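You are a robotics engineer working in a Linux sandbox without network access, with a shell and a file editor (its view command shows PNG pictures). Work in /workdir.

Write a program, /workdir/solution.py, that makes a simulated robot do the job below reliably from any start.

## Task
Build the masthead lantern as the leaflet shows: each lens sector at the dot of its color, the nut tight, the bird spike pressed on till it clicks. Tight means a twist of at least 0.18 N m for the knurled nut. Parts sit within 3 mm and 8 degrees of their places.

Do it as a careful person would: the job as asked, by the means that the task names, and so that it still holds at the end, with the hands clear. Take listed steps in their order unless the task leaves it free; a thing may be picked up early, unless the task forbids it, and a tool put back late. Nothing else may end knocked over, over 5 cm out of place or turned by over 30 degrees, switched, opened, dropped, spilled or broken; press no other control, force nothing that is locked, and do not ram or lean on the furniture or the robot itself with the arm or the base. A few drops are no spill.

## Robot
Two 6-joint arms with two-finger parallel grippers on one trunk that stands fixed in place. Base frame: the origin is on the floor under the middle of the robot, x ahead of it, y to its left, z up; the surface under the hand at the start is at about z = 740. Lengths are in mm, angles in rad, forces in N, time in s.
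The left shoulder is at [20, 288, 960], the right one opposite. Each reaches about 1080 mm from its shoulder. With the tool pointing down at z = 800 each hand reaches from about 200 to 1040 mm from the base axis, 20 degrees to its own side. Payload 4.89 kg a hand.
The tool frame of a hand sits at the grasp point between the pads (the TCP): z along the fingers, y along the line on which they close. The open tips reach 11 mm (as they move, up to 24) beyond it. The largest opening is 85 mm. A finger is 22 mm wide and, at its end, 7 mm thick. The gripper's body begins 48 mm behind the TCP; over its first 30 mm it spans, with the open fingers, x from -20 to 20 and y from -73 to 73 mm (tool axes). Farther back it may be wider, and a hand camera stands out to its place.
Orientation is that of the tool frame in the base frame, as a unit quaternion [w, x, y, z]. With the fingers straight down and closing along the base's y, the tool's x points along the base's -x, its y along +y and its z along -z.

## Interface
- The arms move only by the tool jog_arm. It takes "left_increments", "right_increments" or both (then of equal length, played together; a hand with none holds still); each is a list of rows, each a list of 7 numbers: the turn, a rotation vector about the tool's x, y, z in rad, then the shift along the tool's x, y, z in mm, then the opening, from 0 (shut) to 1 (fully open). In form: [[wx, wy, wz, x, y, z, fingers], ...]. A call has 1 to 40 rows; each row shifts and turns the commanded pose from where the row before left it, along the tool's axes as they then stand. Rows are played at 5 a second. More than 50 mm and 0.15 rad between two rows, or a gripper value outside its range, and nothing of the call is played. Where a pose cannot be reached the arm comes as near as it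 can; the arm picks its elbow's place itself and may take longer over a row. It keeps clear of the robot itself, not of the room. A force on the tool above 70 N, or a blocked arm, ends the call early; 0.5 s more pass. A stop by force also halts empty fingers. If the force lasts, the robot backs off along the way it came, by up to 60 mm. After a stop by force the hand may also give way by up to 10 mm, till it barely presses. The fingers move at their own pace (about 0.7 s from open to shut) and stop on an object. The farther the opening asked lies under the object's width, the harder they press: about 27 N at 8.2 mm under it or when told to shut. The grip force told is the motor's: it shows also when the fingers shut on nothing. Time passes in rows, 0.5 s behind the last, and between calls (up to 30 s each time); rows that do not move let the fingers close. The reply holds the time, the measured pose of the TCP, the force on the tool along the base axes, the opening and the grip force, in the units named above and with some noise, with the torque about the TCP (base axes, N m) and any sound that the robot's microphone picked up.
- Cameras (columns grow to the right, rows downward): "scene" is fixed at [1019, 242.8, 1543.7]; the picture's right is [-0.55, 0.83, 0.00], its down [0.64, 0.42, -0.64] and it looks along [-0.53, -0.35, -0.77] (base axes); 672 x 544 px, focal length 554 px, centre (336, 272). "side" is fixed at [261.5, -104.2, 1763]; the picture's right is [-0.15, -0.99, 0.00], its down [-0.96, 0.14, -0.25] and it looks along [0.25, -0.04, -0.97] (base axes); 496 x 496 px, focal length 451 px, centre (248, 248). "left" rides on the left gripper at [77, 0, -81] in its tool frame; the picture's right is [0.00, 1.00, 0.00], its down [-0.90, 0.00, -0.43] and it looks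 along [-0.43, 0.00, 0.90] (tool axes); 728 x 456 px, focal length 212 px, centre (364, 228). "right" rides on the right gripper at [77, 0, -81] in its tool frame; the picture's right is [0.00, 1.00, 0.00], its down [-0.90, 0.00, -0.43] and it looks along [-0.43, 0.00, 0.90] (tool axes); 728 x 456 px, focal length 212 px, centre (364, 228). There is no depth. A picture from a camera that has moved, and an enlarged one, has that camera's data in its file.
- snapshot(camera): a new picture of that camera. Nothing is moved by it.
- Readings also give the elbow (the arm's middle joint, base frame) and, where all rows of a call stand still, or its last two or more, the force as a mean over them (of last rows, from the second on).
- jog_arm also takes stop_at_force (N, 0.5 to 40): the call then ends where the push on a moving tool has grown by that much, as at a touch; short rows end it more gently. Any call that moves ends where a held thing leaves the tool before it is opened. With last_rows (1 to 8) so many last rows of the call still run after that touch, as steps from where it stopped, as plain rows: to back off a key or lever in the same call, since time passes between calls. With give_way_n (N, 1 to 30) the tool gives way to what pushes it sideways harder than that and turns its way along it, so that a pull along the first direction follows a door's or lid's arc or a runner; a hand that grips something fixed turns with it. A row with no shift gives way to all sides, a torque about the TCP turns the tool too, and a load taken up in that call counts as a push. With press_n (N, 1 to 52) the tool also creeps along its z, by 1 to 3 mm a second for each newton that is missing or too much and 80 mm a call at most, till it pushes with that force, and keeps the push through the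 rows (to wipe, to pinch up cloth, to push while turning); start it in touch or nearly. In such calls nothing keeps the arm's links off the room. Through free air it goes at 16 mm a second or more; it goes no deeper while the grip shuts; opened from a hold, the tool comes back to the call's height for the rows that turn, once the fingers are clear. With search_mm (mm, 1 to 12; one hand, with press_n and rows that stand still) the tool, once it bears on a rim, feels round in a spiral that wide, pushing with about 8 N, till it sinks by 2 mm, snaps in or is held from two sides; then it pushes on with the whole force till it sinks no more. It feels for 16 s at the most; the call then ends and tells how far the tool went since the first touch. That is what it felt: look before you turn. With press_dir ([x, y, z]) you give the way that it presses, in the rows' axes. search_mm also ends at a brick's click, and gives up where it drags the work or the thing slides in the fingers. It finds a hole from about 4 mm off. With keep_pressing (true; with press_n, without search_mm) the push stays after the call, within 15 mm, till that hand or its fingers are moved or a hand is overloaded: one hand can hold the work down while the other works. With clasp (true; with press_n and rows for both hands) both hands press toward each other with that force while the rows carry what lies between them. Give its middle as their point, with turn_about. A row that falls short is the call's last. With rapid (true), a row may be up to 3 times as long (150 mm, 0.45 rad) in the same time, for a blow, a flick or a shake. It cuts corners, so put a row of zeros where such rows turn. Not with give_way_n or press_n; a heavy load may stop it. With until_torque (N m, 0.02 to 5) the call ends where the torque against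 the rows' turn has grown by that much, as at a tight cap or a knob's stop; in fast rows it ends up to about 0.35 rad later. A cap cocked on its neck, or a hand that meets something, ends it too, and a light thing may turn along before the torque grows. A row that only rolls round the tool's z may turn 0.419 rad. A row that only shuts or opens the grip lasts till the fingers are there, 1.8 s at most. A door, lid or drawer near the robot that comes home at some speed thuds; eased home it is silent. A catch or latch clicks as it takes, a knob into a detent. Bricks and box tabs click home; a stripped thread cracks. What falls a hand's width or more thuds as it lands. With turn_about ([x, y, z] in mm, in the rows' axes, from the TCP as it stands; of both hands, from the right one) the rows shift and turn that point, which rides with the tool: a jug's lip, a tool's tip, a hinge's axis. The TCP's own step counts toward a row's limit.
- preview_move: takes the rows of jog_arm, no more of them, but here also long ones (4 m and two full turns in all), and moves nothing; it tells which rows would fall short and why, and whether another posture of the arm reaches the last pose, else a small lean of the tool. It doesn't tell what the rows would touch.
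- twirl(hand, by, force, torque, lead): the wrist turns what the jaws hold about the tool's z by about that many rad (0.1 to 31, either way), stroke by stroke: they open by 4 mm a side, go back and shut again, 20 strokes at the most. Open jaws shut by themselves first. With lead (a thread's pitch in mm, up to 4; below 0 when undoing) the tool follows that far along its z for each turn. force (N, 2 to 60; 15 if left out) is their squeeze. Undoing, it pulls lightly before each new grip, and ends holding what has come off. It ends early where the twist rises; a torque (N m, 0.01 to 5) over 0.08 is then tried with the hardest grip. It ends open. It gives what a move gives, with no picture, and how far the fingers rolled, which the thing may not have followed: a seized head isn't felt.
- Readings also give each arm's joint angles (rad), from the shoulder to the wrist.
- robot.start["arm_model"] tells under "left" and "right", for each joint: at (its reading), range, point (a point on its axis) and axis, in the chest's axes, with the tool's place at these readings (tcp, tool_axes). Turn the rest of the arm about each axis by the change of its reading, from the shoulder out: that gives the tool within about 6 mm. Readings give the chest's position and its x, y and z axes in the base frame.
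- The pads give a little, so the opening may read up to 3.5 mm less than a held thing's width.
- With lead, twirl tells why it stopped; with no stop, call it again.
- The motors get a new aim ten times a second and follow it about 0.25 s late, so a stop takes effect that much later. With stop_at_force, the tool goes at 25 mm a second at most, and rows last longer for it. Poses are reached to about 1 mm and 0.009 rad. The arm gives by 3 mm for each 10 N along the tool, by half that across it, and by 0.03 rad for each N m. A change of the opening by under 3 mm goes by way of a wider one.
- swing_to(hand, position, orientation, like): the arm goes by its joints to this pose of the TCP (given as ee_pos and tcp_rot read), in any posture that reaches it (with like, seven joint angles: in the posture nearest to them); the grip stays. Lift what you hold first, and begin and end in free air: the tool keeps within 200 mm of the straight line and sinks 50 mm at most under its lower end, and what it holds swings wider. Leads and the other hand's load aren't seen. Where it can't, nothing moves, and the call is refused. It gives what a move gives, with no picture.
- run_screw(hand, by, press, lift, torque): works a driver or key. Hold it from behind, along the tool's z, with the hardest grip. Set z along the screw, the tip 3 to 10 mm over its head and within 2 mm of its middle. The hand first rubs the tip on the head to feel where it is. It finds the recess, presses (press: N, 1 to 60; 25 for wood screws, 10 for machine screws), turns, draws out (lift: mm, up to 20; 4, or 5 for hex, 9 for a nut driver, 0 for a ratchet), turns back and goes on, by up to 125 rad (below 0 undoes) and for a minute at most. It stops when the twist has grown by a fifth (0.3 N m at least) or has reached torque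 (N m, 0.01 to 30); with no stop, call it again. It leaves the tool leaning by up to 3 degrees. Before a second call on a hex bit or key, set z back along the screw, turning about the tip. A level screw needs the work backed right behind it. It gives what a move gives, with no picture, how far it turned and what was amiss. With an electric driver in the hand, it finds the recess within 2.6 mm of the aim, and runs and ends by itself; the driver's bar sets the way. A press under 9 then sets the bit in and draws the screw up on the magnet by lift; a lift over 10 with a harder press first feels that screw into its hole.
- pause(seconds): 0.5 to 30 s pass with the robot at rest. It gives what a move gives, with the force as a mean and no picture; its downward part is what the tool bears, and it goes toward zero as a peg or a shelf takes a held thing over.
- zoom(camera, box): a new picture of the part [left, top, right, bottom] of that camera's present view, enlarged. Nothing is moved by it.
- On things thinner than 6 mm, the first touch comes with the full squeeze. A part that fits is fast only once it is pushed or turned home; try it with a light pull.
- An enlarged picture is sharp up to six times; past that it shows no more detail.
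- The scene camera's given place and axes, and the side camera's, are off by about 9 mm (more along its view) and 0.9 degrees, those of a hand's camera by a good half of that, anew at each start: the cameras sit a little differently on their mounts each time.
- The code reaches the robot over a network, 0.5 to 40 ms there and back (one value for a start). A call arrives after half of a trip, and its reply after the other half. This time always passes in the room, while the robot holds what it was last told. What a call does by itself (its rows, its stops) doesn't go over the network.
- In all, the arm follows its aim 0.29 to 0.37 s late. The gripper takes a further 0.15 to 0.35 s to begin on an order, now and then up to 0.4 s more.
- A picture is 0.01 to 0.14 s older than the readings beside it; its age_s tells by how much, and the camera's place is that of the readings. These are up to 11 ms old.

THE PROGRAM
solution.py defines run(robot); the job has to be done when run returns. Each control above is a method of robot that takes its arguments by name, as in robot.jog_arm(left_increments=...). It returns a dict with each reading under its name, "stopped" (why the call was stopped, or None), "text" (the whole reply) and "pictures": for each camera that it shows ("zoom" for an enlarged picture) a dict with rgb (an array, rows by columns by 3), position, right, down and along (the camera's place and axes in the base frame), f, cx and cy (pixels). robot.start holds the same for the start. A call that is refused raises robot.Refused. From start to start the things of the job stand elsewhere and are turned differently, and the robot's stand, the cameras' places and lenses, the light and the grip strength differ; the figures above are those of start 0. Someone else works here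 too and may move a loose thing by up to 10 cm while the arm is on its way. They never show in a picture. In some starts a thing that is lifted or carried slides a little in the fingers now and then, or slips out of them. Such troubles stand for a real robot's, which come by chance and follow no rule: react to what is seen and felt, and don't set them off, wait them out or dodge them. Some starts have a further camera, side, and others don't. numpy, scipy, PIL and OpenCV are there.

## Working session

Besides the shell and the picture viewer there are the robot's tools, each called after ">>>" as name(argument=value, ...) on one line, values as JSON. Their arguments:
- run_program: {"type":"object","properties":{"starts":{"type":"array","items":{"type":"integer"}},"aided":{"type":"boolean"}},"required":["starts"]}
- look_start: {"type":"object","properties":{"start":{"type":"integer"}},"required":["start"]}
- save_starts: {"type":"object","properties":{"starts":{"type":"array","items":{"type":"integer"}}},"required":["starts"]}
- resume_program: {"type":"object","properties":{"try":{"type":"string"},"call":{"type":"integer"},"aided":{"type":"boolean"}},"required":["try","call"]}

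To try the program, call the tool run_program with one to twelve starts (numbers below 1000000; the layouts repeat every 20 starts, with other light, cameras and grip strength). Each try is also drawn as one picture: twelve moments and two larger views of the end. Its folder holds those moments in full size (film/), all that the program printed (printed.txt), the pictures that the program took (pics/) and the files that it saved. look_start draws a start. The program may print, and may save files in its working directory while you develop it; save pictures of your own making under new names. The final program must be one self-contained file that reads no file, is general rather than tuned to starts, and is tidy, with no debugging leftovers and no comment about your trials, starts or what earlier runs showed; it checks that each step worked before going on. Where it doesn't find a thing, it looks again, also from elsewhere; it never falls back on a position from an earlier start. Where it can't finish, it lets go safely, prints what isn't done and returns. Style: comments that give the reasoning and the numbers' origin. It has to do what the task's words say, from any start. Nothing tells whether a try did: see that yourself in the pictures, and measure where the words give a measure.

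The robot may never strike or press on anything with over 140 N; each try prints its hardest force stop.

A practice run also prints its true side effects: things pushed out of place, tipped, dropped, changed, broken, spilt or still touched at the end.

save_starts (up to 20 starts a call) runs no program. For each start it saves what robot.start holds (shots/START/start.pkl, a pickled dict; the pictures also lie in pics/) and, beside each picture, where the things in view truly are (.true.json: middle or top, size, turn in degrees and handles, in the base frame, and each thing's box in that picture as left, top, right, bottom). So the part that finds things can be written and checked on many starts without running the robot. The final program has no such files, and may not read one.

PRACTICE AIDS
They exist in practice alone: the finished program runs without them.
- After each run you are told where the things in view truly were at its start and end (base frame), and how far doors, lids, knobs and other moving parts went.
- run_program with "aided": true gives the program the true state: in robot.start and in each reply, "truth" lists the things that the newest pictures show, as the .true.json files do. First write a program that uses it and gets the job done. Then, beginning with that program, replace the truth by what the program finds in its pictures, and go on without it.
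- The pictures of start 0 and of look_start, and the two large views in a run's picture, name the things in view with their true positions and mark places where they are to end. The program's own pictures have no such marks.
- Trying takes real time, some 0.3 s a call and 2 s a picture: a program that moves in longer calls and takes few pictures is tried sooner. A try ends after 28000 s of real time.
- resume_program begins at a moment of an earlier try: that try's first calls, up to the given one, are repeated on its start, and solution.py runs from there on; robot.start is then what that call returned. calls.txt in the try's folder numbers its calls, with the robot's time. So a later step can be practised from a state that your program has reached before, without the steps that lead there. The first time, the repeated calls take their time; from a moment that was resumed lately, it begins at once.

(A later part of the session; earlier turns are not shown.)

```bash
cd /workdir/dev; sed -n 1,330p job.py
```

```text
from vision import *

STEPS = [("driver module", "driver", 10), ("lower lamp core", "core", 32), ("red sector", "red", 16),
         ("green sector", "green", 16), ("white sector", "white", 16), ("middle deck", "deck", 55),
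         ("upper lamp core", "core", 74), ("anchor light lens", "anchor", 69), ("hood", "hood", 97),
         ("knurled nut", "nut", 111), ("bird spike", "spike", 125)]
TIP_HEIGHT = dict(driver=10, core=10, deck=4, anchor=16, hood=3.5, nut=2, spike=3, red=40.5, green=40.5, white=40.5)
ROD_TOP, POST_TOP = 134, 59
TIGHT = 0.26
CALIBRATION_POSES = [(0, 0, (0, 0, 400)), (0, 0, (0, 100, 190)), (90, -25, (0, 0, 190)), (90, 20, (0, 0, 190)),
                     (90, 0, (100, 0, 82)), (0, 0, (0, 0, 170)), (-90, 0, (100, 0, 82)), (-90, 20, (0, 0, 190)),
                     (-90, -25, (0, 0, 190)), (-90, 0, (0, 0, 400)), (0, 0, (0, -100, 190))]
HANGS_ABOVE = dict(driver=70, core=45, deck=30, nut=8)


@dataclass(eq=False)
class Part:
    name: str
    kind: str
    seat: float
    pose: Pose = None
    seated: bool = False

    def __post_init__(self):
        self.shape = SHAPES[self.kind]
        self.sector = self.kind in DOTS
        self.width = 2 * self.shape.radius * np.sin(min(self.shape.half, np.pi / 2))
        self.grip_point = np.array([24.5 * np.cos(self.shape.half) * self.sector, 0, TIP_HEIGHT[self.kind]])
        self.place = Pose(UP * self.seat, spin(UP * DOTS.get(self.kind, 0)))

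    @property
    def middle(self):
        return self.pose.out(self.shape.middle)

    def tilt(self, pose):
        rise = pose.axes[2, 2] if self.kind in ONE_WAY_UP else abs(pose.axes[2, 2])
        if self.sector and rise < 0.5 and pose.axes[2, 0] > 0.5:
            return np.pi
        return np.arccos(np.clip(rise, -1, 1))


class Bench:
    """What is on the table, as the hand cameras see it, and how to move the hands clear of it."""

    def __init__(self, robot):
        self.arms = [Arm(robot, "left"), Arm(robot, "right")]
        self.parts = [Part(*step) for step in STEPS]
        self.table_z, self.base = 740.0, None
        self.leaflet, self.free_spots = np.zeros((0, 4)), np.zeros((0, 3))
        self.busy_arm = self.arms[1]
        self.held = self.hold = None

    def loose_things(self, but=None):
        """Upright cylinders (x, y, radius, top) around the leaflet and the parts on the table."""
        found = [self.leaflet]
        for part in self.parts:
            if part.pose is not None and not part.seated and part is not but and part is not self.held:
                hull = part.pose.out(part.shape.hull)
                found.append([(*part.middle[:2], apart(hull, part.middle).max(), hull[:, 2].max())])
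        return np.vstack(found)

    def obstacles(self, but=None, shy=0):
        """The same with the lantern, as far as it is built, made wider by `shy`."""
        top = max([POST_TOP] + [part.seat + part.shape.height for part in self.parts if part.seated])
        steps = (46, 6), (30, min(top, 111)), (13 if top > 111 else 3, max(top, ROD_TOP))
        return np.vstack([self.loose_things(but)] + [(*self.base.pos[:2], radius + shy, self.table_z + height)
                                                     for radius, height in steps if self.base])

    @staticmethod
    def gaps(points, obstacles):
        near = obstacles[apart(obstacles, points[0]) < 400]
        return apart(points[:, None], near) - near[:, 2], points[:, 2:] - near[:, 3]

    def room(self, arm, tool, opening, obstacles):
        """The least distance from the hand to anything on the table, up to 15 mm; below 0 if it meets the table."""
        points = arm.hull(tool, opening)
        if points[:, 2].min() < self.table_z + 0.4:
            return -np.inf
        return np.maximum(*self.gaps(points, obstacles)).min(initial=15)

    def route(self, arm, goal):
        """Corners of a way that is only as high as the things under it ask."""
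        way = [arm.aim] + [arm.within_reach(pose) for pose in arm.between(arm.aim, goal, 30)[:-1]] + [goal]
        obstacles, heights = self.obstacles(shy=40), []
        for tool in way:
            points = arm.hull(tool, arm.opening)
            if self.held:
                points = np.vstack([points, (tool @ self.hold).out(self.held.shape.hull[::5])])
            beside, above = self.gaps(points, obstacles)
            heights.append(tool.pos[2] + max(self.table_z + 62 - points[:, 2].min(),
                                             12 - above[beside < 25].min(initial=1e3)))
        heights[0], heights[-1] = max(heights[0], arm.aim.pos[2]), max(heights[-1], goal.pos[2])
        index = np.arange(len(way))
        heights = (heights - 25 * np.maximum(abs(index - index[:, None]) - 1, 0)).max(1)
        return [tool.shifted(UP * (z - tool.pos[2])) for tool, z in zip(way, heights)] + [goal]

    def travel(self, arm, goal):
        for _ in range(2):
            arrived = arm.move(*self.route(arm, goal), step=45)
            self.check_grip(arm)
            if arrived:
                return
        raise Blocked(f"the {arm.side} arm cannot get to {goal.pos.round()}")

    def check_grip(self, arm):
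        if self.held and arm is self.busy_arm and arm.width < self.held.width - 6:
            raise Dropped

    def park(self, arm):
        spot = Pose([660, 520 * arm.sign, self.table_z + 530], tool_axes(0))
        if norm(arm.tool.pos - spot.pos) > 10:
            self.travel(arm, spot)

    def use(self, arm):
        self.park(self.arms[arm is self.arms[0]])
        self.busy_arm = arm

    def view(self, arm, point, reach):
        return View(arm.picture(point, reach), arm.mount, arm.table_tint)

    def look_from_above(self, arm, point, height):
        self.use(arm)
        self.travel(arm, arm.within_reach(Pose([point[0] + 20, point[1], self.table_z + height], tool_axes(0))))
        return arm.picture(np.array([*point[:2], self.table_z]), 170)

    def survey(self, shift=0):
        """Overlapping pictures of all the table within reach, each arm on its own side."""
        views = []
        for arm in sorted(self.arms, key=lambda arm: arm is not self.busy_arm):
            tiles = [(x, 150) for x in (290, 510, 730)] + [(x, 430) for x in (730, 510, 290)]
            pictures = [self.look_from_above(arm, (x + shift, (y + shift) * arm.sign), 370) for x, y in tiles]
            tints = np.vstack([np.log(p["rgb"][::6, ::6].reshape(-1, 3) + np.float32(12)) @ TINT.T for p in pictures])
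            arm.table_tint = np.median(tints, axis=0)
            arm.table_tint = np.median(tints[bare(tints - arm.table_tint)], axis=0)
            views += [(arm, View(picture, arm.mount, arm.table_tint)) for picture in pictures]
        return views

    def map_table(self, views):
        """Large patches that aren't table are the floor or the leaflet, which leans back by 30 degrees."""
        cells = np.stack(np.meshgrid(np.arange(150, 1000, 10), np.arange(-700, 701, 10), indexing="ij"), -1)
        cells = np.dstack([cells, np.full(cells.shape[:2], self.table_z)])
        covered = np.ones(cells.shape[:2], np.uint8)
        for view in views:
            pixels = view.project(cells)
            covered &= ~(view.shows(pixels) & bare(sample(view.tint, pixels)))
        for part in self.parts:
            if part.pose:
                covered &= apart(cells, part.middle) > part.shape.radius + 12
        covered = cv2.morphologyEx(cv2.medianBlur(covered, 3), cv2.MORPH_OPEN, np.ones((3, 3)))
        _, labels, stats, _ = cv2.connectedComponentsWithStats(covered)
        covered &= stats[labels, cv2.CC_STAT_AREA] > 200
        ahead = covered * (cells[..., 0] > 500) * (np.abs(cells[..., 1]) < 550)
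        behind = 10 * np.cumsum(ahead, axis=0)
        rim = ahead > cv2.erode(ahead, np.ones((3, 3)))
        some = (ahead > 0) & (behind < 200) & (rim | (behind % 20 == 10) & (cells[..., 1] % 20 == 0))
        self.leaflet = np.c_[cells[some][:, :2], np.where(rim, 8, 12)[some],
                             self.table_z + np.minimum(10 + 1.7 * behind[some], 265)]
        self.free_spots = cells[::3, ::3][cv2.dilate(covered, np.ones((15, 15)))[::3, ::3] == 0]

    def identify(self, views, fallen):
        """Share the sightings out among the loose parts, the clearest first. A white sector is like a piece of
        the anchor lens, so it comes last."""
        loose = [part for part in self.parts if not part.seated]
        for part in loose:
            part.pose = None
        sightings = [(share - (kind == "white"), kind, pose) for view in views for kind in {p.kind for p in loose}
                     for share, pose in detect(view, kind, self.table_z, fallen) if share > 0.42]
        for _, kind, pose in sorted(sightings, key=lambda sighting: -sighting[0]):
            part = next((p for p in loose if p.kind == kind and p.pose is None), None)
            if part and self.vacant(pose.out(part.shape.middle), part):
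                part.pose = pose

    def vacant(self, spot, part):
        others = [(other.middle, other.shape.radius + 5) for other in self.parts
                  if other.pose is not None and other is not part and not other.seated]
        return all(apart(spot, middle) > radius for middle, radius in others + [(self.base.pos, 46)])

    def grounded(self, pose):
        return pose.shifted(UP * (self.table_z - pose.pos[2]))

    def explore(self):
        for shift in (0, 70, -50):
            views = self.survey(shift)
            found = list(filter(None, (detect_base(view, self.table_z) for _, view in views)))
            if found:
                break
        else:
            raise Trouble("the lantern base is nowhere to be seen")
        self.base = self.grounded(max(found, key=lambda hit: hit[0])[1])
        self.map_table([view for _, view in views])
        for arm in sorted(self.arms, key=lambda arm: arm is not self.busy_arm):
            self.calibrate(arm)
        for arm, view in views:
            view.remount(arm.mount)
        self.identify([view for _, view in views], fallen=False)
        self.map_table([view for _, view in views])

    def calibrate(self, arm):
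        """Find how the camera really sits on the hand from the base's three dots, seen from all round."""
        self.use(arm)
        for _ in range(3):
            seen = []
            for turn, lean, offset in CALIBRATION_POSES:
                axes = tool_axes(arm.azimuth(Pose(self.base.pos, tool_axes(0))) + deg(turn), deg(lean))
                tool = arm.within_reach(Pose(self.base.pos - axes @ offset, axes))
                while self.room(arm, tool, arm.opening, self.obstacles(shy=10)) < 15:
                    tool = arm.within_reach(tool.shifted(15 * UP))
                if not (arm.reaches(tool) and arm.can_visit([tool])):
                    continue
                self.travel(arm, tool)
                view, before = self.view(arm, self.base.pos, 80), self.base
                found = detect_base(view, self.table_z, lambda spot: apart(spot, before.pos) < 30)
                if found:
                    seen.append((view, found[1]))
                else:
                    self.search_base(arm)
                    seen *= bool(apart(self.base.pos, before.pos) < 25)
            mount, base, misfit = adjust(seen) if seen else (None, None, np.inf)
            if misfit < 0.4:
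                arm.mount, self.base, self.table_z = mount, base, base.pos[2]
                return
        raise Trouble(f"the {arm.side} camera cannot be calibrated")

    def wide_views(self, arm, point):
        for shift in ((0, 0), (-110, 0), (0, 130), (110, 0), (0, -130)):
            yield View(self.look_from_above(arm, point[:2] + shift, 290), arm.mount, arm.table_tint)

    def search_base(self, arm):
        for view in self.wide_views(arm, self.base.pos):
            found = detect_base(view, self.table_z, lambda spot: apart(spot, self.base.pos) < 200)
            if found:
                self.base = self.grounded(found[1])
                return
        raise Trouble("the lantern base is no longer to be seen")

    def search(self, part, near):
        """Look for a part around where it last was, then all over the table."""
        part.pose = None
        for view in self.wide_views(self.busy_arm, near) if near is not None else ():
            found = detect(view, part.kind, self.table_z, True, lambda spot: self.vacant(spot, part))
            if found and found[0][0] > 0.55:
                part.pose = found[0][1]
                return
        for shift in (70, -50):
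            self.identify([view for _, view in self.survey(shift)], fallen=True)
            if part.pose is not None:
                return
        raise Trouble(f"the {part.name} is nowhere to be seen")

    def track_base(self, arm, perhaps=None):
        """Measure the base anew with what is built on it, and `perhaps` one more part. Returns the view, or None if
        the base isn't where it was."""
        view, fits = self.view(arm, self.base.pos + 20 * UP, 85), []
        for extra in {None, perhaps}:
            stack = Stack([(SHAPES["base"], Pose(0 * UP)), (ROD, Pose(10 * UP))]
                          + [(p.shape, p.place) for p in self.parts if (p.seated or p is extra) and not p.sector])
            pose, _ = best_of(view, stack, [self.base], 8, 1)
            pose, _ = fit(view, stack, turn_to_dots(view, pose, deg(40))[0], freedom(2, 2, yaw=0.05))
            fits.append(fit(view, stack, pose, freedom(0.3, 0.3), (2, 1.5)))
        pose, share = max(fits, key=lambda found: found[1])
        pose, _ = fit(view, DOT_SHAPE, pose, freedom(0.7, 0.7, yaw=0.03), (3, 2, 1.5))
        if share < 0.35 or turn_to_dots(view, pose, deg(4))[1] < 0.3:
            return None
        self.base = pose
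        return view


class Builder(Bench):
    def grips(self, arm, part):
        """Poses in which the hand can take the part, each with a handicap."""
        pose, shape, tip = part.pose, part.shape, fingertip(part.width)
        if part.tilt(pose) < 0.5:
            ahead = arm.azimuth(Pose(pose.pos, tool_axes(0)))
            ways = ([(pose.yaw + np.pi, deg(15), 0), (pose.yaw, deg(-15), 2)] if part.sector else
                    [(ahead + turn, 0, 2 * abs(turn)) for turn in deg(np.arange(-105, 106, 15))])
            for yaw, lean, handicap in ways:
                axes = tool_axes(yaw, lean)
                yield Pose(pose.out(part.grip_point) - tip * axes[:, 2], axes), handicap
            return
        axis = pose.axes[:, 2]
        yaws = deg(np.arange(0, 360, 45)) if abs(axis[2]) > 0.9 else np.arctan2(axis[1], axis[0]) + np.array([0, np.pi])
        length = 15 if part.kind == "spike" else shape.height
        across, shares = part.grip_point[0], (0.5, 0.25, 0.75)
        if part.sector and part.tilt(pose) > 2:
            yaws, across, shares = yaws + np.pi / 2, 22, (0.5,)
        for yaw, lean, share in product(yaws, deg(np.arange(-60, 61, 15)), shares):
            axes = tool_axes(yaw, lean)
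            tool = Pose(pose.out(np.array([across, 0, share * length])) - (tip - 9) * axes[:, 2], axes)
            lowest = tool.pos[2] + tip * axes[2, 2] - 11 * abs(axes[2, 0])
            yield tool.shifted(UP * max(0, self.table_z + 1 - lowest)), 3 * abs(abs(lean) - deg(40)) + 8 * abs(share - 0.5)

    def seats(self, arm, part, hold):
        """Where the part can be brought on the base: round parts may be turned any way."""
        seat = self.base @ part.place
        if part.sector:
            return [seat]
        ahead = arm.azimuth(Pose(seat.pos, tool_axes(0))) - yaw_and_lean(hold.axes.T)[0]
        return [Pose(seat.pos, spin(UP * (ahead + turn))) for turn in deg([0, 30, -30, 60, -60, 90, -90])]

    def parking_places(self, arm, part, hold, tool):
        """Free places within both arms' reach, for the part stood up or a quarter turn nearer to that."""
        obstacles = self.obstacles(but=part)
        free = (apart(self.free_spots[:, None], obstacles) - obstacles[:, 2]).min(1)
        score = np.minimum(free, 90) - 0.1 * apart(self.free_spots, np.array([500, 0, 0]))
        lean, tilt = yaw_and_lean(tool.axes)[1], part.tilt(tool @ hold)
        for spot, turn, tip in product(self.free_spots[np.argsort(-score)[:6]], deg([0, 40, -40, 80, -80]),
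                                       deg([0] if tilt < 0.5 else [90, -90] if tilt < 2.4 else [105, -105])):
            axes = tool_axes(turn, lean + tip) @ hold.axes
            if abs(lean + tip) < deg(70) and part.tilt(Pose(spot, axes)) < max(0.5, tilt - 1):
                middle = axes @ part.shape.middle
                yield Pose(spot - [*middle[:2], (part.shape.hull @ axes[2]).min()], axes)

    def destination(self, arm, part, hold, tool, on_base):
        """The first place for the part, gripped like this, that the hand can get to; and how high to come in."""
        goals = self.seats(arm, part, hold) if on_base else self.parking_places(arm, part, hold, tool)
        lift, obstacles = (ROD_TOP + 14 - part.seat, self.leaflet) if on_base else (62, self.obstacles(but=part))
        for goal in goals:
            there = goal @ hold.inverse()
            if (arm.reaches(there) and arm.reaches(there.shifted(UP * lift))
                    and self.room(arm, there, part.width + 16, obstacles) > 3):
                return goal, lift
        return None, lift

    def plan(self, part):
        """Arm, grip and whether the part goes straight to the base or is first put down at a better place."""
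        options, obstacles = [], self.obstacles(but=part)
        for arm in self.arms:
            for tool, handicap in self.grips(arm, part):
                if arm.reaches(tool) and arm.reaches(tool.shifted(60 * UP)):
                    room = self.room(arm, tool, part.width + 16, obstacles)
```

```bash
cd /workdir/dev; sed -n 330,660p job.py
```

```text
                    room = self.room(arm, tool, part.width + 16, obstacles)
                    options += [(room - handicap + 4 * (arm is self.busy_arm), arm, tool)] * bool(room > -3)
        options.sort(key=lambda option: -option[0])
        for direct in (True, False) if part.tilt(part.pose) < 0.5 else (False,):
            for _, arm, tool in options:
                hold = tool.inverse() @ part.pose
                goal, lift = self.destination(arm, part, hold, tool, direct)
                if goal:
                    self.use(arm)
                    there = goal @ hold.inverse()
                    if arm.can_visit([tool.shifted(60 * UP), tool, there.shifted(lift * UP), there]):
                        return arm, tool, direct
        raise Trouble(f"the {part.name} lies where no hand can take it")

    def pick(self, arm, part, tool):
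        """False if the part turned out to be elsewhere or the fingers missed it."""
        arm.opening = min(85, part.width + 16)
        before, middle = part.pose, part.middle
        upright = Pose(middle + 90 * UP, tool_axes(yaw_and_lean(tool.axes)[0]))
        self.travel(arm, tool.shifted(60 * UP) if part.tilt(before) < 0.5 else arm.within_reach(upright))
        found = detect(self.view(arm, middle, 55), part.kind, self.table_z, part.tilt(before) > 0.5,
                       lambda spot: self.vacant(spot, part))
        if not found or found[0][0] < 0.5:
            self.search(part, middle)
            return False
        part.pose = found[0][1]
        planned, tool = tool, min((tool for tool, _ in self.grips(arm, part)),
                                  key=lambda other: norm(other.pos - tool.pos) + 100 * other.angle_to(tool))
        if (norm(tool.pos - planned.pos) > 8 or tool.angle_to(planned) > 0.2
                or self.room(arm, tool, arm.opening, self.obstacles(but=part)) < -4):
            return False
        if part.tilt(before) > 0.5:
            self.travel(arm, tool.shifted(60 * UP))
        return self.take(arm, part, tool)

    def take(self, arm, part, tool):
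        """Come down around the part and shut the fingers. False if they bumped into something or missed it."""
        drop = part.pose.out(part.shape.hull)[:, 2].max() + 4 - arm.hull(tool, arm.opening)[:, 2].min()
        arm.settle(tool.shifted(drop * UP), 0 * UP)
        if not arm.touch(-drop * UP, 6):
            if abs(arm.tool.pos[2] - tool.pos[2]) > 0.6:
                arm.move(arm.aim.shifted(0.8 * UP * (tool.pos[2] - arm.tool.pos[2])))
            arm.grip(0)
            if abs(arm.width - part.width + 1) < 4:
                self.held = part
                self.note_hold(arm.tool, part.pose)
                return True
        self.let_go(arm, part.width + 16)
        return False

    def let_go(self, arm, opening):
        self.held = None
        arm.grip(opening)
        for _ in range(2):
            if arm.move(arm.aim.shifted(-25 * arm.aim.axes[:, 2]), step=10):
                break

    def measure_hold(self, arm):
        """How the part really sits between the fingers: it may have slid or turned on the way."""
        part, pose = self.held, arm.tool @ self.hold
        self.check_grip(arm)
        middle = pose.out(part.shape.middle)
        view = self.view(arm, middle, 38)
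        turns = deg(np.arange(-20, 21, 4)) if part.sector else [0]
        pose, _ = best_of(view, part.shape, [pose.turned(UP * turn, middle) for turn in turns], 4, 0.7)
        pose, share = fit(view, part.shape, pose, freedom(1, 1, 0.2, 0.02, 0.1 * part.sector), (8, 5, 3, 2))
        if share > 0.45:
            self.note_hold(view.nominal @ arm.camera.inverse(), pose)

    def note_hold(self, tool, pose):
        """Across the fingers the part is always in the middle, whatever the camera says."""
        self.hold = tool.inverse() @ pose
        self.off_middle = self.hold.out(self.held.grip_point)[1]
        self.hold.pos[1] -= self.off_middle

    def bottom(self, arm):
        return (arm.tool @ self.hold).pos[2] - self.table_z

    def tool_for(self, goal):
        """The hand's pose that brings the held part there; a tilt too small to be sure of is left alone."""
        tool = goal @ self.hold.inverse()
        level = Pose(tool.pos, tool_axes(yaw_and_lean(tool.axes)[0], yaw_and_lean(self.busy_arm.aim.axes)[1]))
        return level.shifted(goal.pos - level.out(self.hold.pos)) if level.angle_to(tool) < 0.03 else tool

    def put_down(self, arm):
        part = self.held
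        goal, lift = self.destination(arm, part, self.hold, arm.aim, on_base=False)
        if goal is None:
            raise Trouble(f"there is no room to put the {part.name} down")
        self.travel(arm, self.tool_for(goal).shifted(lift * UP))
        arm.move(arm.aim.shifted((10 - lift) * UP), step=20)
        arm.touch(-12 * UP, 3, 2)
        self.check_grip(arm)
        part.pose = arm.tool @ self.hold
        self.let_go(arm, part.width + 16)
        self.search(part, part.middle)

    def hover_over_base(self, arm, part):
        """Carry the part over its seat and measure both. Returns the seat, or None if that is out of reach."""
        for _ in range(4):
            seat, lift = self.destination(arm, part, self.hold, arm.aim, on_base=True)
            if seat is None:
                return None
            self.travel(arm, self.tool_for(seat).shifted(lift * UP))
            before = self.base
            if self.track_base(arm):
                self.measure_hold(arm)
                return self.base @ before.inverse() @ seat
            self.search_base(arm)
        raise Trouble("the lantern base cannot be measured")

    def thread_on_rod(self, arm, part, seat):
        """True once the part is down the rod as far as the hand can follow it."""
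        tool = self.tool_for(seat)
        arm.settle(tool.shifted(UP * (ROD_TOP + 4 - part.seat)), self.hold.pos)
        self.check_grip(arm)
        lowest = max(self.table_z + 90, tool.pos[2] - (3 if part.kind == "spike" else 1))
        for force in (6, 10, 14):
            stopped = arm.touch(UP * (lowest - arm.aim.pos[2]), force)
            self.check_grip(arm)
            height = self.bottom(arm) - part.seat
            if not stopped or height < (8 if part.kind == "nut" else 1) or force > 6 and self.bottom(arm) > ROD_TOP - 3:
                break
        return height < HANGS_ABOVE.get(part.kind, 1.8)

    def lower_into_groove(self, arm, part, seat):
        """True once the sector's foot is in the groove."""
        outward = 3 * seat.axes[:, 0]
        arm.move(self.tool_for(seat).shifted(outward + 52 * UP), step=25)
        self.check_grip(arm)
        if arm.touch(-40 * UP, 5):
            self.check_grip(arm)
            return False
        self.measure_hold(arm)
        arm.move(self.tool_for(seat).shifted(9 * UP - 0.7 * seat.axes[:, 0]), step=2)
        arm.touch(UP * (18 - self.bottom(arm)), 8, 1.5)
        self.check_grip(arm)
        return self.bottom(arm) < 21

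    def mount(self, arm, part):
        for _ in range(5):
            seat = self.hover_over_base(arm, part)
            if seat is None:
                return self.put_down(arm)
            if (self.lower_into_groove if part.sector else self.thread_on_rod)(arm, part, seat):
                self.let_go(arm, arm.width + 9)
                self.check_seat(arm, part, 10 if part.kind == "nut" else 3.5)
                if part.seated or part.kind == "spike" or not self.take_back(arm, part):
                    return
            arm.move(arm.aim.shifted(UP * (ROD_TOP + 14 - self.bottom(arm))), step=10)
            self.check_grip(arm)
        raise Trouble(f"the {part.name} does not go into its place")

    def inspect_base(self, arm, turn=0.0, perhaps=None):
        for _ in range(3):
            yaw, lean = yaw_and_lean(arm.aim.axes)
            if turn:
                yaw, lean = arm.azimuth(Pose(self.base.pos, tool_axes(0))) + turn, 0
            arm.opening = 85
            self.travel(arm, arm.within_reach(Pose(self.base.pos + 205 * UP, tool_axes(yaw, lean))))
            view = self.track_base(arm, perhaps)
            if view:
                return view
            self.search_base(arm)
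        raise Trouble("the lantern base cannot be measured")

    def find_on_base(self, view, part):
        """The part's pose at its seat or near it, or None: a sector may have tipped outward, the others may hang
        on the rod."""
        seat, shape = self.base @ part.place, part.shape
        if part.sector:
            poses = [seat.turned(lean * seat.axes[:, 1], seat.out(25 * heading(0))) for lean in deg(np.arange(0, 33, 2))]
        else:
            poses = [seat.shifted(z * UP) for z in range(ROD_TOP - part.seat)]
        pose, _ = best_of(view, shape, poses, 0, 1)
        pose, _ = fit(view, shape, pose, freedom(0.7, 0.7, 0.7, 0.04 if part.sector else 0.02, 0.04 * part.sector))
        points, pixels, along = view.trace(shape, pose)
        upper = pose.into(points)[:, 2] > 40 * part.sector - 1
        return pose if view.nearest(pixels[upper], along[upper], 1.5)[0].mean() > 0.42 else None

    def out_of_seat(self, part):
        """How far the part's worst corner is from where it belongs."""
        seat = self.base @ part.place
        return norm(part.pose.out(part.shape.hull) - seat.out(part.shape.hull), axis=1).max()

    def check_seat(self, arm, part, slack=3.5):
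        """Look whether the part sits right, from other sides too if it doesn't seem to."""
        for turn in (0, 0, 1.2, -1.2, 0.4) if part.sector else (0, 1.2, -1.2):
            part.pose = self.find_on_base(self.inspect_base(arm, turn, None if part.sector else part), part)
            off = np.inf if part.pose is None else self.out_of_seat(part)
            print(part.name, "off", round(off, 1))
            part.seated = off < slack
            if part.seated:
                return
            if part.sector and part.pose and part.pose.into(self.base.pos + 60 * UP)[0] < -3:
                self.tuck(arm, part)

    def tuck(self, arm, part):
        """Push a sector that has tipped outward back upright with the side of the shut fingers."""
        seat = self.base @ part.place
        outward, ahead = seat.axes[:, 0], arm.azimuth(Pose(seat.pos, tool_axes(0)))
        yaw = min(seat.yaw, seat.yaw + np.pi, key=lambda yaw: abs(wrap(yaw - ahead)))
        tool = Pose(self.base.pos + 63 * outward + UP * (53 + fingertip(0)), tool_axes(yaw))
        arm.opening = 0
        self.travel(arm, tool.shifted(20 * UP))
        if not arm.touch(-20 * UP, 5):
            arm.touch(-25 * outward, 4, 2)
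            arm.move(tool, step=10)

    def take_back(self, arm, part):
        """Grip a part that sits badly on the base again."""
        part.pose = part.pose if part.pose and not part.sector else self.base @ part.place
        tool = part.pose @ self.hold.inverse()
        arm.opening = part.width + 10
        self.travel(arm, tool.shifted(UP * (ROD_TOP + 14 - part.seat)))
        taken = self.take(arm, part, tool)
        part.pose = part.pose if taken else None
        return taken

    def install(self, part):
        near = None
        for _ in range(20):
            try:
                if part.pose is None:
                    self.search(part, near)
                arm, tool, direct = self.plan(part)
                if self.pick(arm, part, tool):
                    self.mount(arm, part) if direct else self.put_down(arm)
                    near = self.base.pos
            except Dropped:
                print(f"The {part.name} slipped from the fingers.")
                arm, part.pose = self.busy_arm, None
                near = arm.tool.pos
                self.let_go(arm, part.width + 16)
                if apart(near, self.base.pos) < 20 + 25 * part.sector:
                    self.check_seat(arm, part, 10 if part.kind == "nut" else 3.5)
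                    part.pose = part.pose if part.seated else None
            if part.seated:
                return
        raise Trouble(f"the {part.name} could not be put in place")

    def holding_poses(self):
        """Ways for a hand to press the flange down, astride the collar and leaning clear of the other hand."""
        options, obstacles = [], self.loose_things()
        for arm, yaw in product(self.arms, deg(np.arange(0, 360, 15))):
            axes = tool_axes(yaw, deg(45))
            tool = Pose(self.base.pos - 20 * heading(yaw) + 6 * UP - axes @ [11, 0, fingertip(66)], axes)
            back = tool.shifted(8 * UP - 110 * axes[:, 2])
            other = self.arms[arm is self.arms[0]]
            if arm.reaches(tool) and arm.reaches(back) and other.reaches(self.over_nut(other, 90)):
                room = min(self.room(arm, pose, 66, obstacles) for pose in (tool, back))
                options += [(abs(wrap(yaw + arm.sign * deg(60))) - room / 10, arm, other, tool, back)] * bool(room > 3)
        return [option[1:] for option in sorted(options, key=lambda option: option[0])]

    def over_nut(self, arm, height):
        """The hand on the lantern's axis, its fingertips this far over the hood."""
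        axes = tool_axes(arm.azimuth(Pose(self.base.pos, tool_axes(0))))
        return Pose(self.base.pos + UP * (111 + height + fingertip(26)), axes)

    def hold_base(self):
        """The base stands loose and would turn with the nut. Returns the hand that holds it and the free one."""
        for holder, turner, tool, back in self.holding_poses()[:12]:
            self.use(turner)
            before = self.base
            self.inspect_base(turner, 0.01)
            if not holder.can_visit([back.shifted(60 * UP), back, tool]):
                continue
            holder.opening = 66
            self.travel(holder, back)
            if not self.track_base(turner) or apart(self.base.pos, before.pos) > 10:
                self.inspect_base(turner)
                return self.hold_base()
            tool = tool.shifted(self.base.pos - before.pos)
            if holder.move(tool.shifted(8 * UP - 30 * tool.axes[:, 2]), step=20) and not holder.touch(30 * tool.axes[:, 2], 6):
                holder.touch(-12 * UP, 4)
                holder.play([holder.aim] * 8, press_n=20, press_dir=[float(v) for v in -UP @ tool.axes], keep_pressing=True)
                print("hold", holder.side, np.degrees(yaw_and_lean(tool.axes)), holder.tool.pos - tool.pos, holder.force)
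                if holder.force[2] > 12 and norm(holder.tool.pos - tool.pos) < 6:
                    return holder, turner
            self.release_base(holder)
        raise Trouble("no hand can hold the base while the nut is turned")

    def release_base(self, holder):
        holder.aim = holder.tool
        holder.move(holder.aim.shifted(12 * UP), step=6)
        holder.move(holder.aim.shifted(-100 * holder.aim.axes[:, 2]), step=20)

    def tighten(self, nut):
        holder, turner = self.hold_base()
        self.track_base(turner)
        yaw, turned, proofs = self.base.yaw, 0, 0
        turner.opening = nut.width + 12
        turner.move(self.over_nut(turner, 25), step=20)
        for _ in range(14):
            tool = self.over_nut(turner, 3.5 + max(0, 6 - turned / (2 * np.pi)))
            if norm(turner.tool.pos - tool.pos) > 1.5:
                turner.settle(Pose(tool.pos, tool_axes(yaw_and_lean(turner.tool.axes)[0])), 0 * UP)
            reply = turner.twirl(by=5.2 if not proofs else 1, lead=1, torque=TIGHT)
            turned += reply.get("fingers rolled", 0)
            print("twirl", reply.get("fingers rolled"), reply.get("strokes"), turner.stopped, turner.tool.pos - tool.pos, holder.force)
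            proofs += "torque asked" in (turner.stopped or "")
            if proofs == 2:
                break
        self.let_go(turner, nut.width + 12)
        self.release_base(holder)
        self.park(holder)
        self.check_seat(turner, nut)
        print("base turned", np.degrees(wrap(self.base.yaw - yaw)))
        if proofs < 2 or not nut.seated:
            raise Trouble("the nut does not get tight")

    def build(self):
        self.explore()
        for part in self.parts:
            self.install(part)
            if part.kind == "nut":
                self.tighten(part)
        self.park(self.busy_arm)


def run(robot):
    builder = Builder(robot)
    builder.build()
```

```bash
cd /workdir/dev; cat devwrap.py build.py dg.py lg.py d2.py fake.py; df -h /workdir | tail -1; du -sh /workdir/runs
```

```text
# ---- practice logging ----
import pickle, sys, time, traceback, builtins
_run = run
class _Proxy:
    def __init__(s, robot):
        s.r = robot; s.start = robot.start; s.Refused = robot.Refused; s.log = []; s.n = 0; s.t = 0; s.truth = robot.start.get('truth')
    def tag(s):
        f = sys._getframe(2); names = []; part = ''
        while f and f.f_code.co_name not in ('build', 'run'):
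            names.append(f.f_code.co_name)
            if f.f_code.co_name == 'install': part = f.f_locals['part'].kind
            f = f.f_back
        return part + ':' + '/'.join(n for n in names[::-1] if n not in ('install', 'play', 'move', 'picture', 'view', '<listcomp>', 'explore', 'mount', 'wrapper'))
    def __getattr__(s, name):
        def f(**k):
            r = getattr(s.r, name)(**k)
            e = {a: b for a, b in r.items() if a not in ('pictures', 'text')}
            e['msg'] = ' | '.join(l for l in r['text'].split('\n') if not l.startswith(('left_', 'right_', 'chest', 't:')))
            e['call'] = name; e['args'] = {a: (b if not a.endswith('increments') else len(b)) for a, b in k.items()}; e['tag'] = s.tag()
            s.t = r.get('t', s.t)
            for c, p in (r.get('pictures') or {}).items():
                s.n += 1; fn = f'i{s.n:03d}.jpg'; cv2.imwrite(fn, p['rgb'][..., ::-1], [cv2.IMWRITE_JPEG_QUALITY, 97])
                e['pic'] = {a: b for a, b in p.items() if a != 'rgb'}; e['pic']['file'] = fn
                arm = s.b.arms[k['camera'] == 'right']
                e.update(side=arm.side, mount=arm.mount, tint=arm.table_tint, pos=arm.tool.pos, axes=arm.tool.axes)
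            if 'truth' in r: s.truth = r['truth']
            s.log.append(e); return r
        return f
    def note(s, *a, **k):
        s.log.append(dict(call='note', tag=s.tag(), t=s.t, msg=' '.join(str(x) for x in a), **k))
def run(robot):
    global print
    np.set_printoptions(precision=2, suppress=True)
    R = _Proxy(robot); t0 = time.process_time()
    print = R.note
    init = Builder.__init__
    def grab(self, robot): init(self, robot); R.b = self
    Builder.__init__ = grab
    def spy(name, show):
        inner = globals()[name]
        def wrapper(*a, **k):
            out = inner(*a, **k); msg = show(a, out)
            if msg: R.note('#' + name, msg)
            return out
        globals()[name] = wrapper
    def pp(p): return f'{p.pos.round(1)} y{np.degrees(p.yaw):.1f} zz{p.axes[2, 2]:.2f}'
    spy('detect', lambda a, o: o and a[1] + ' ' + '; '.join(f'{s:.2f} {pp(p)}' for s, p in o[:2]))
    spy('detect_base', lambda a, o: o and f'{o[0]:.2f} {pp(o[1])}')
    spy('adjust', lambda a, o: 'failed' if o[0] is None else f'{len(a[0])} {o[0][:3]} {np.degrees(o[0][3:])} {pp(o[1])} {o[2]:.2f}')
    def spym(name, show):
        inner = getattr(Builder, name)
        def wrapper(self, *a, **k):
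            out = inner(self, *a, **k); R.note('#' + name, show(self, a, out), base=(self.base.pos, self.base.axes), hold=self.hold and (self.hold.pos, self.hold.axes)); return out
        setattr(Builder, name, wrapper)
    spym('track_base', lambda b, a, o: f'{bool(o)} {pp(b.base)}')
    spym('measure_hold', lambda b, a, o: f'{b.hold.pos} off {b.off_middle:.2f} {pp(a[0].tool @ b.hold)}')
    spym('plan', lambda b, a, o: f'{o[0].side} {o[1].pos.round()} {np.degrees(yaw_and_lean(o[1].axes)).round()} {o[2]}')
    spym('identify', lambda b, a, o: '; '.join(f'{p.kind} {p.pose and p.middle.round()}' for p in b.parts if not p.seated))
    spym('lower_into_groove', lambda b, a, o: f'{o} {b.bottom(a[0]):.1f}')
    spym('thread_on_rod', lambda b, a, o: f'{o} {b.bottom(a[0]):.1f}')
    try:
        if 'experiment' in globals(): experiment(R, Builder(R))
        else: _run(R)
    except Exception as e:
        R.note('EXC', traceback.format_exc()); builtins.print('EXC', repr(e)[:80])
    builtins.print('t', round(R.t), 'cpu', round(time.process_time() - t0), 'pics', R.n)
    pickle.dump(R.log, open('log.pkl', 'wb'))
import sys,re
d='/workdir/dev/'
s='\n\n'.join(re.sub(r'^from (geometry|motion|vision) import \*\n+','',open(d+f).read(),flags=re.M) for f in('geometry.py','motion.py','vision.py','job.py'))
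if 'final' not in sys.argv: s+=open(d+'devwrap.py').read()+''.join(open(d+f).read() for f in sys.argv[1:])
open('/workdir/solution.py','w').write(s);compile(s,'s','exec');print(len(s.split('\n')),'lines')
from lg import *
def digest(run,tw=True):
    L=load(run);out=[];last=None;picks={};tws=[]
    for e in L:
        m=e['msg'];k=e['tag'].split(':')[0][:3];t=round(e.get('t',0) or 0)
        if e['call']=='note':
            if m.startswith('#plan'): picks[k]=picks.get(k,0)+1
            if m.startswith('#plan') and m.endswith('False'): out.append(f'{t}{k}:relay')
            if re.match('#(track_base|thread_on_rod|lower_into_groove) False',m): out.append(f'{t}{k}:{m[1:7]}-'+m.split()[-1]*(m[2]!='r'))
            if m.startswith('#adjust') and (m.endswith('failed') or float(m.split()[-1])>.3): out.append('adj'+m.split()[-1])
            g=re.search(r' off ([\d.]+|inf)$',m)
            if g and float(g[1])>(9 if k=='nut' else 2.7): out.append(f'{t}{k}:off{g[1]}')
            if 'slipped' in m: out.append(f'{t}{k}:SLIP')
            if m.startswith(('EXC','Not done','Stopped')): out.append(m.strip().split('\n')[-1][-110:])
        else:
            if e['call']=='twirl': tws.append(f"{e.get('fingers rolled',0):.1f}"+('!' if e['stopped'] else ''))
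            h=re.search(r'heard: ([^|]*)',m)
            if h: out.append(f'{t}{k}:'+h[1].strip())
            if e.get('stopped') and not re.search('as much as was asked|torque asked',e['stopped']): out.append(f"{t}{k}:[{e['tag'].split('/')[-1][-12:]} {short(e['stopped'])[-45:]}]")
            if 'out of reach' in m: out.append(f'{t}{k}:reach')
    p=' '.join(f'{k}x{n}' for k,n in picks.items() if n>1+(k=='cor'))
    return f"{run[4:]} t{t} {p} | {' '.join(out)} | {' '.join(tws) if tw else ''}"
if __name__=='__main__':
    for r in runs(*sys.argv[1:]): print(digest(r)[:900])
import pickle,sys,re,glob,numpy as np
def short(m): return re.sub(r"(left|right) joints allow[^|]*\|?|stopped in |the force on the tool |; the commanded pose.*|\((left|right) hand\)|changed by as much as was asked",'',m)
def load(run): return pickle.load(open(f'/workdir/runs/{run}/log.pkl','rb'))
def runs(first,last=None): return [p.split('/')[-2] for p in sorted(glob.glob('/workdir/runs/*/log.pkl'),key=lambda p:(p.split('/')[-2][:3],int(p.split('start')[-1].split('/')[0]))) if int(first)<=int(p.split('/')[-2][:3])<=int(last or first)]
if __name__=='__main__':
    # lg.py RUN t0 t1 [regex on line] [truth name]
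    L=load(sys.argv[1]);t0,t1=float(sys.argv[2]),float(sys.argv[3]);pat=sys.argv[4] if len(sys.argv)>4 else '';name=sys.argv[5] if len(sys.argv)>5 else None;t=0
    for i,e in enumerate(L):
        t=e.get('t',t)
        if not t0<=t<=t1: continue
        a=e.get('args',{});side='left' if any('left' in str(x) for x in list(a)+list(a.values())) else 'right'
        tag=e['tag'].split(':');s=f"{t:.1f} {tag[0]}:{'/'.join(x[:7] for x in tag[1].split('/')[-2:] if x)} "+(e['pic']['file'] if 'pic' in e else '')
        if side+'_ee_pos' in e: s+=f"{side[0]} {e[side+'_ee_pos']} F{e[side+'_force']} w{e[side+'_width']}"
        s+=' '+(short(e['msg'])[-700 if 'EXC' in e['msg'] else 0:][:700 if e['call']=='note' else 130] if e['call']!='zoom' else '')
        if name and 'truth' in e: s+=' '+' '.join(f"{x['centre']} y{x['yaw']} t{x['tilt']}" for x in e['truth'] if name in x['name'])
        s=re.sub(' +',' ',s.replace(', ',','))
        if re.search(pat,('N ' if e['call']=='note' else '')+s): print(s)
import sys;sys.path.insert(0,'/workdir/dev')
from lg import load,runs
from job import *
np.set_printoptions(precision=2,suppress=True,linewidth=170)
def pic(run,e): return dict(e['pic'],rgb=cv2.imread(f"/workdir/runs/{run}/{e['pic']['file']}")[...,::-1])
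def shots(run,pat): 
    import re;return [e for e in load(run) if 'pic' in e and re.search(pat,e['tag'])]
def mkview(run,e):
    p=pic(run,e);v=View(p,e['mount'],e['tint']);v.p=p;return v
def kindof(name):
    for k in SHAPES:
        if k in name.split(): return k
def truths(e,k): return [t for t in e.get('truth',[]) if kindof(t['name'])==k]
def draw(view,items,size=None,centre=None,out=300):
    im=((view.p['rgb']/255.)**.6*255).astype('u1');s=1;o=np.zeros(2)
    if size:
        c=view.project(centre);h=size*view.scale(centre);s=out/(2*h);o=c-h
        im=cv2.warpAffine(im,np.array([[s,0,-o[0]*s],[0,s,-o[1]*s]]),(out,out),flags=cv2.INTER_CUBIC)
    im=np.ascontiguousarray(im)
    for S,P in items:
        _,px,al=view.trace(S,P);f,_=view.nearest(px,al,1.5)
        for u,g in zip(px,f): cv2.circle(im,tuple(((u-o)*s*16).astype(int)),12,(0,255,0) if g else (255,0,255),-1,cv2.LINE_AA,4)
    return im
def sheet(ims,cols,fn='/workdir/v/a.png'):
    ims=list(ims)+[ims[0]*0]*(-len(ims)%cols)
    cv2.imwrite(fn,np.vstack([np.hstack(ims[i:i+cols]) for i in range(0,len(ims),cols)])[...,::-1])
def text(im,s,y=13): cv2.putText(im,s,(3,y),0,.45,(255,255,0),1,cv2.LINE_AA);return im
import sys,pickle,json,glob,time,traceback
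sys.path.insert(0,'/workdir/dev')
import job
from job import *
np.set_printoptions(precision=1,suppress=True,linewidth=170)
def kindof(name):
    for k in SHAPES:
        if k in name.split(): return k
class Fake:
    class Refused(Exception): pass
    def __init__(s,n):
        s.start=pickle.load(open(f'/workdir/shots/{n}/start.pkl','rb'));s.state=dict(s.start);s.rows=0;s.b=None;s.worst=99
    def jog_arm(s,**k):
        side='left' if 'left_increments' in k else 'right';rows=k[side+'_increments'];assert len(rows)<=40
        w,x,y,z=s.state[side+'_tcp_rot'];P=Pose(s.state[side+'_ee_pos'],Rotation.from_quat([x,y,z,w]).as_matrix());arm=s.b.arms[side=='right']
        for r in rows:
            assert (norm(r[:3])<=.15 or norm(r[:2])+norm(r[3:6])==0 and abs(r[2])<=.419) and norm(r[3:6])<=50,r
            P=P@Pose(r[3:6],spin(r[:3]));s.rows+=1
            _,st,roll=arm.posture(P)
            if st>812 or abs(roll)>3 or norm(arm.out_to_wrist(P))<295 and s.rows>60: s.bad.add((side,int(st/10)*10,round(roll),int(norm(arm.out_to_wrist(P))/10)*10))
        x,y,z,w=Rotation.from_matrix(P.axes).as_quat();op=rows[-1][6]*85
        s.state.update({side+'_tcp_rot':[w,x,y,z],side+'_ee_pos':P.pos+[0,0,4*('press_n' in k)],side+'_width':max(op,s.part.width-1) if op==0 else op,'stopped':None,side+'_force':[0,0,20]});return s.state
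    def twirl(s,**k): return dict(s.state,stopped='torque asked')
    def preview_move(s,**k):
        rows=list(k.values())[0]
        if len(rows)>40 or sum(norm(r[3:6]) for r in rows)>4000 or sum(norm(r[:3]) for r in rows)>12.5: s.bad.add('preview')
        return dict(text='every row')
def setup(n):
    R=Fake(n);R.bad=set();B=Builder(R);R.b=B;T=[]
    for f in glob.glob(f'/workdir/shots/{n}/**/*.true.json',recursive=True):
        j=json.load(open(f));j=j if isinstance(j,list) else list(j.values())[-1]
        T+=[t for t in j if all(t['centre']!=u['centre'] for u in T)]
    for t in T:
        k=kindof(t['name']);c=np.array(t['centre'])
        if t['name']=='leaflet':
            nn=heading(deg(t['yaw']+90));e=np.cross(UP,nn)
            B.leaflet=np.array([(*(c+nn*(d-96)+e*s)[:2],12,740+min(20+1.7*d,250)) for s in range(-210,211,20) for d in range(10,200,20)]);continue
        ax=spin(UP*deg(t['yaw']-90*(k=='base'))*(k in DOTS or k=='base'));p=c-ax@SHAPES[k].middle;p[2]=740
        if k=='base': B.base=Pose(p,ax)
        else: next(q for q in B.parts if q.kind==k and q.pose is None).pose=Pose(p,ax)
    sp=np.array([(x,y,740.) for x in range(380,800,30) for y in range(-400,400,30)]);B.free_spots=sp[apart(sp[:,None],B.leaflet).min(1)>75] if len(B.leaflet) else sp
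    B.view=lambda *a:None;B.track_base=lambda *a:True;B.measure_hold=lambda a:None
    def cs(arm,part,slack=0): B.inspect_base(arm);part.sector and B.tuck(arm,part);part.seated=True
    B.check_seat=cs
    def search(part,near):
        if part.tilt(part.pose)<.1 and part.pose.axes[2,2]<0: part.pose=part.pose@Pose(UP*part.shape.height,spin([np.pi,0,0]))
        if part.tilt(part.pose)<.1 and not part.sector: part.pose=Pose(part.pose.pos)
    B.search=search;job.detect=lambda *a:[(1,R.part.pose)];job.print=lambda *a:a[0]=='hold' and R.out.append(f'H{a[1][0]}{a[2][0]:.0f}')
    plan=B.plan;R.out=[]
    def p2(part):
        o=plan(part);R.out.append(o[0].side[0]+('' if o[2] else '*')+(f'({part.kind})' if B.room(o[0],o[1],part.width+16,B.obstacles(part))<6 else ''));return o
    B.plan=p2
    return R,B
def one(n):
    R,B=setup(n);t0=time.time()
    try:
        for part in B.parts:
            R.part=part
            if part.pose is None: R.out.append('?');continue
            B.install(part)
            if part.kind=='nut': B.tighten(part)
    except Trouble as e: R.out.append(str(e))
    return f"{n} {B.base.pos[:2]} {' '.join(R.out)} rows {R.rows} {time.time()-t0:.0f}s {R.bad or ''}"
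if __name__=='__main__':
    from multiprocessing import Pool
    with Pool(2) as p:
        for l in p.imap(one,range(20)): print(l[:230])
/dev/vda        252G  2.8G   79G   4% /
1.3G	/workdir/runs
```

```bash
cd /workdir/dev; python dg.py 24; ls /workdir/runs | tail -12; ls /workdir/runs/024_start33 | head -20
```

```text
start26 t539 drix3 | 483hoo:thread-101.5 496hoo:thread-101.4 511hoo:thread-101.3 525hoo:thread-101.4 537hoo:thread-101.4 <run_path>.Trouble: the hood does not go into its place | 
start30 t1069 redx5 whix2 | 283red:thud 283red:[travel row 18 : the held thing left the tool] 283red:SLIP 288red:offinf 290red:offinf 293red:offinf 299red:offinf 304red:offinf 306red:relay 314red:relay 349red:relay 420red:off15.2 480whi:relay 549whi:off15.2 562whi:off9.6 1009:[release_base row 4 : the held thing left the tool] 1058spi:snap | 5.2 5.2 5.2 5.2 5.2 5.2 5.2 1.6! 0.0!
start32 t967 redx3 | 282red:[travel row 3 : the held thing left the tool] 282red:SLIP 293red:relay 908:[release_base row 4 : the held thing left the tool] 950spi:snap | 5.2 5.2 5.2 5.2 5.2 5.2 5.2 2.5! 0.0!
start33 t627 redx20 | 278red:[_into_groove row 5 : the held thing left the tool] 278red:SLIP 283red:off15.7 300red:offinf 305red:offinf 311red:offinf 316red:offinf 331red:relay 354red:thud 354red:[travel row 16 : the held thing left the tool] 354red:SLIP 361red:relay 378red:relay 392red:relay 402red:[settle t 70 N (the readings are from after the stop)] 406red:relay 420red:relay 432red:[settle t 70 N (the readings are from after the stop)] 435red:relay 450red:relay 464red:relay 479red:relay 494red:relay 508red:relay 522red:relay 537red:relay 552red:relay 567red:relay 578red:[settle t 70 N (the readings are from after the stop)] 582red:relay 597red:relay 612red:relay <run_path>.Trouble: the red sector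 could not be put in place | 
start35 t906 whix3 | 344whi:thud 344whi:[travel row 15 : the held thing left the tool] 344whi:SLIP 353whi:relay 429whi:off14.1 860:[release_base row 4 : the held thing left the tool] 893spi:snap | 5.2 5.2 5.2 5.2 5.2 5.2 5.2 2.0! 0.0!
start38 t856 decx2 | 285red:off14.4 395dec:[travel row 12 : the held thing left the tool] 395dec:SLIP 800:[release_base row 3 : the held thing left the tool] 840spi:snap | 5.2 5.2 5.2 5.2 5.2 5.2 5.2 2.5! 0.0!
021_start32
022_start21
022_start32
022_start35
022_start39
023_start39
024_start26
024_start30
024_start32
024_start33
024_start35
024_start38
calls.txt
film
film.png
i001.jpg
i002.jpg
i003.jpg
i004.jpg
i005.jpg
i006.jpg
i007.jpg
i008.jpg
i009.jpg
i010.jpg
i011.jpg
i012.jpg
i013.jpg
i014.jpg
i015.jpg
i016.jpg
i017.jpg
```

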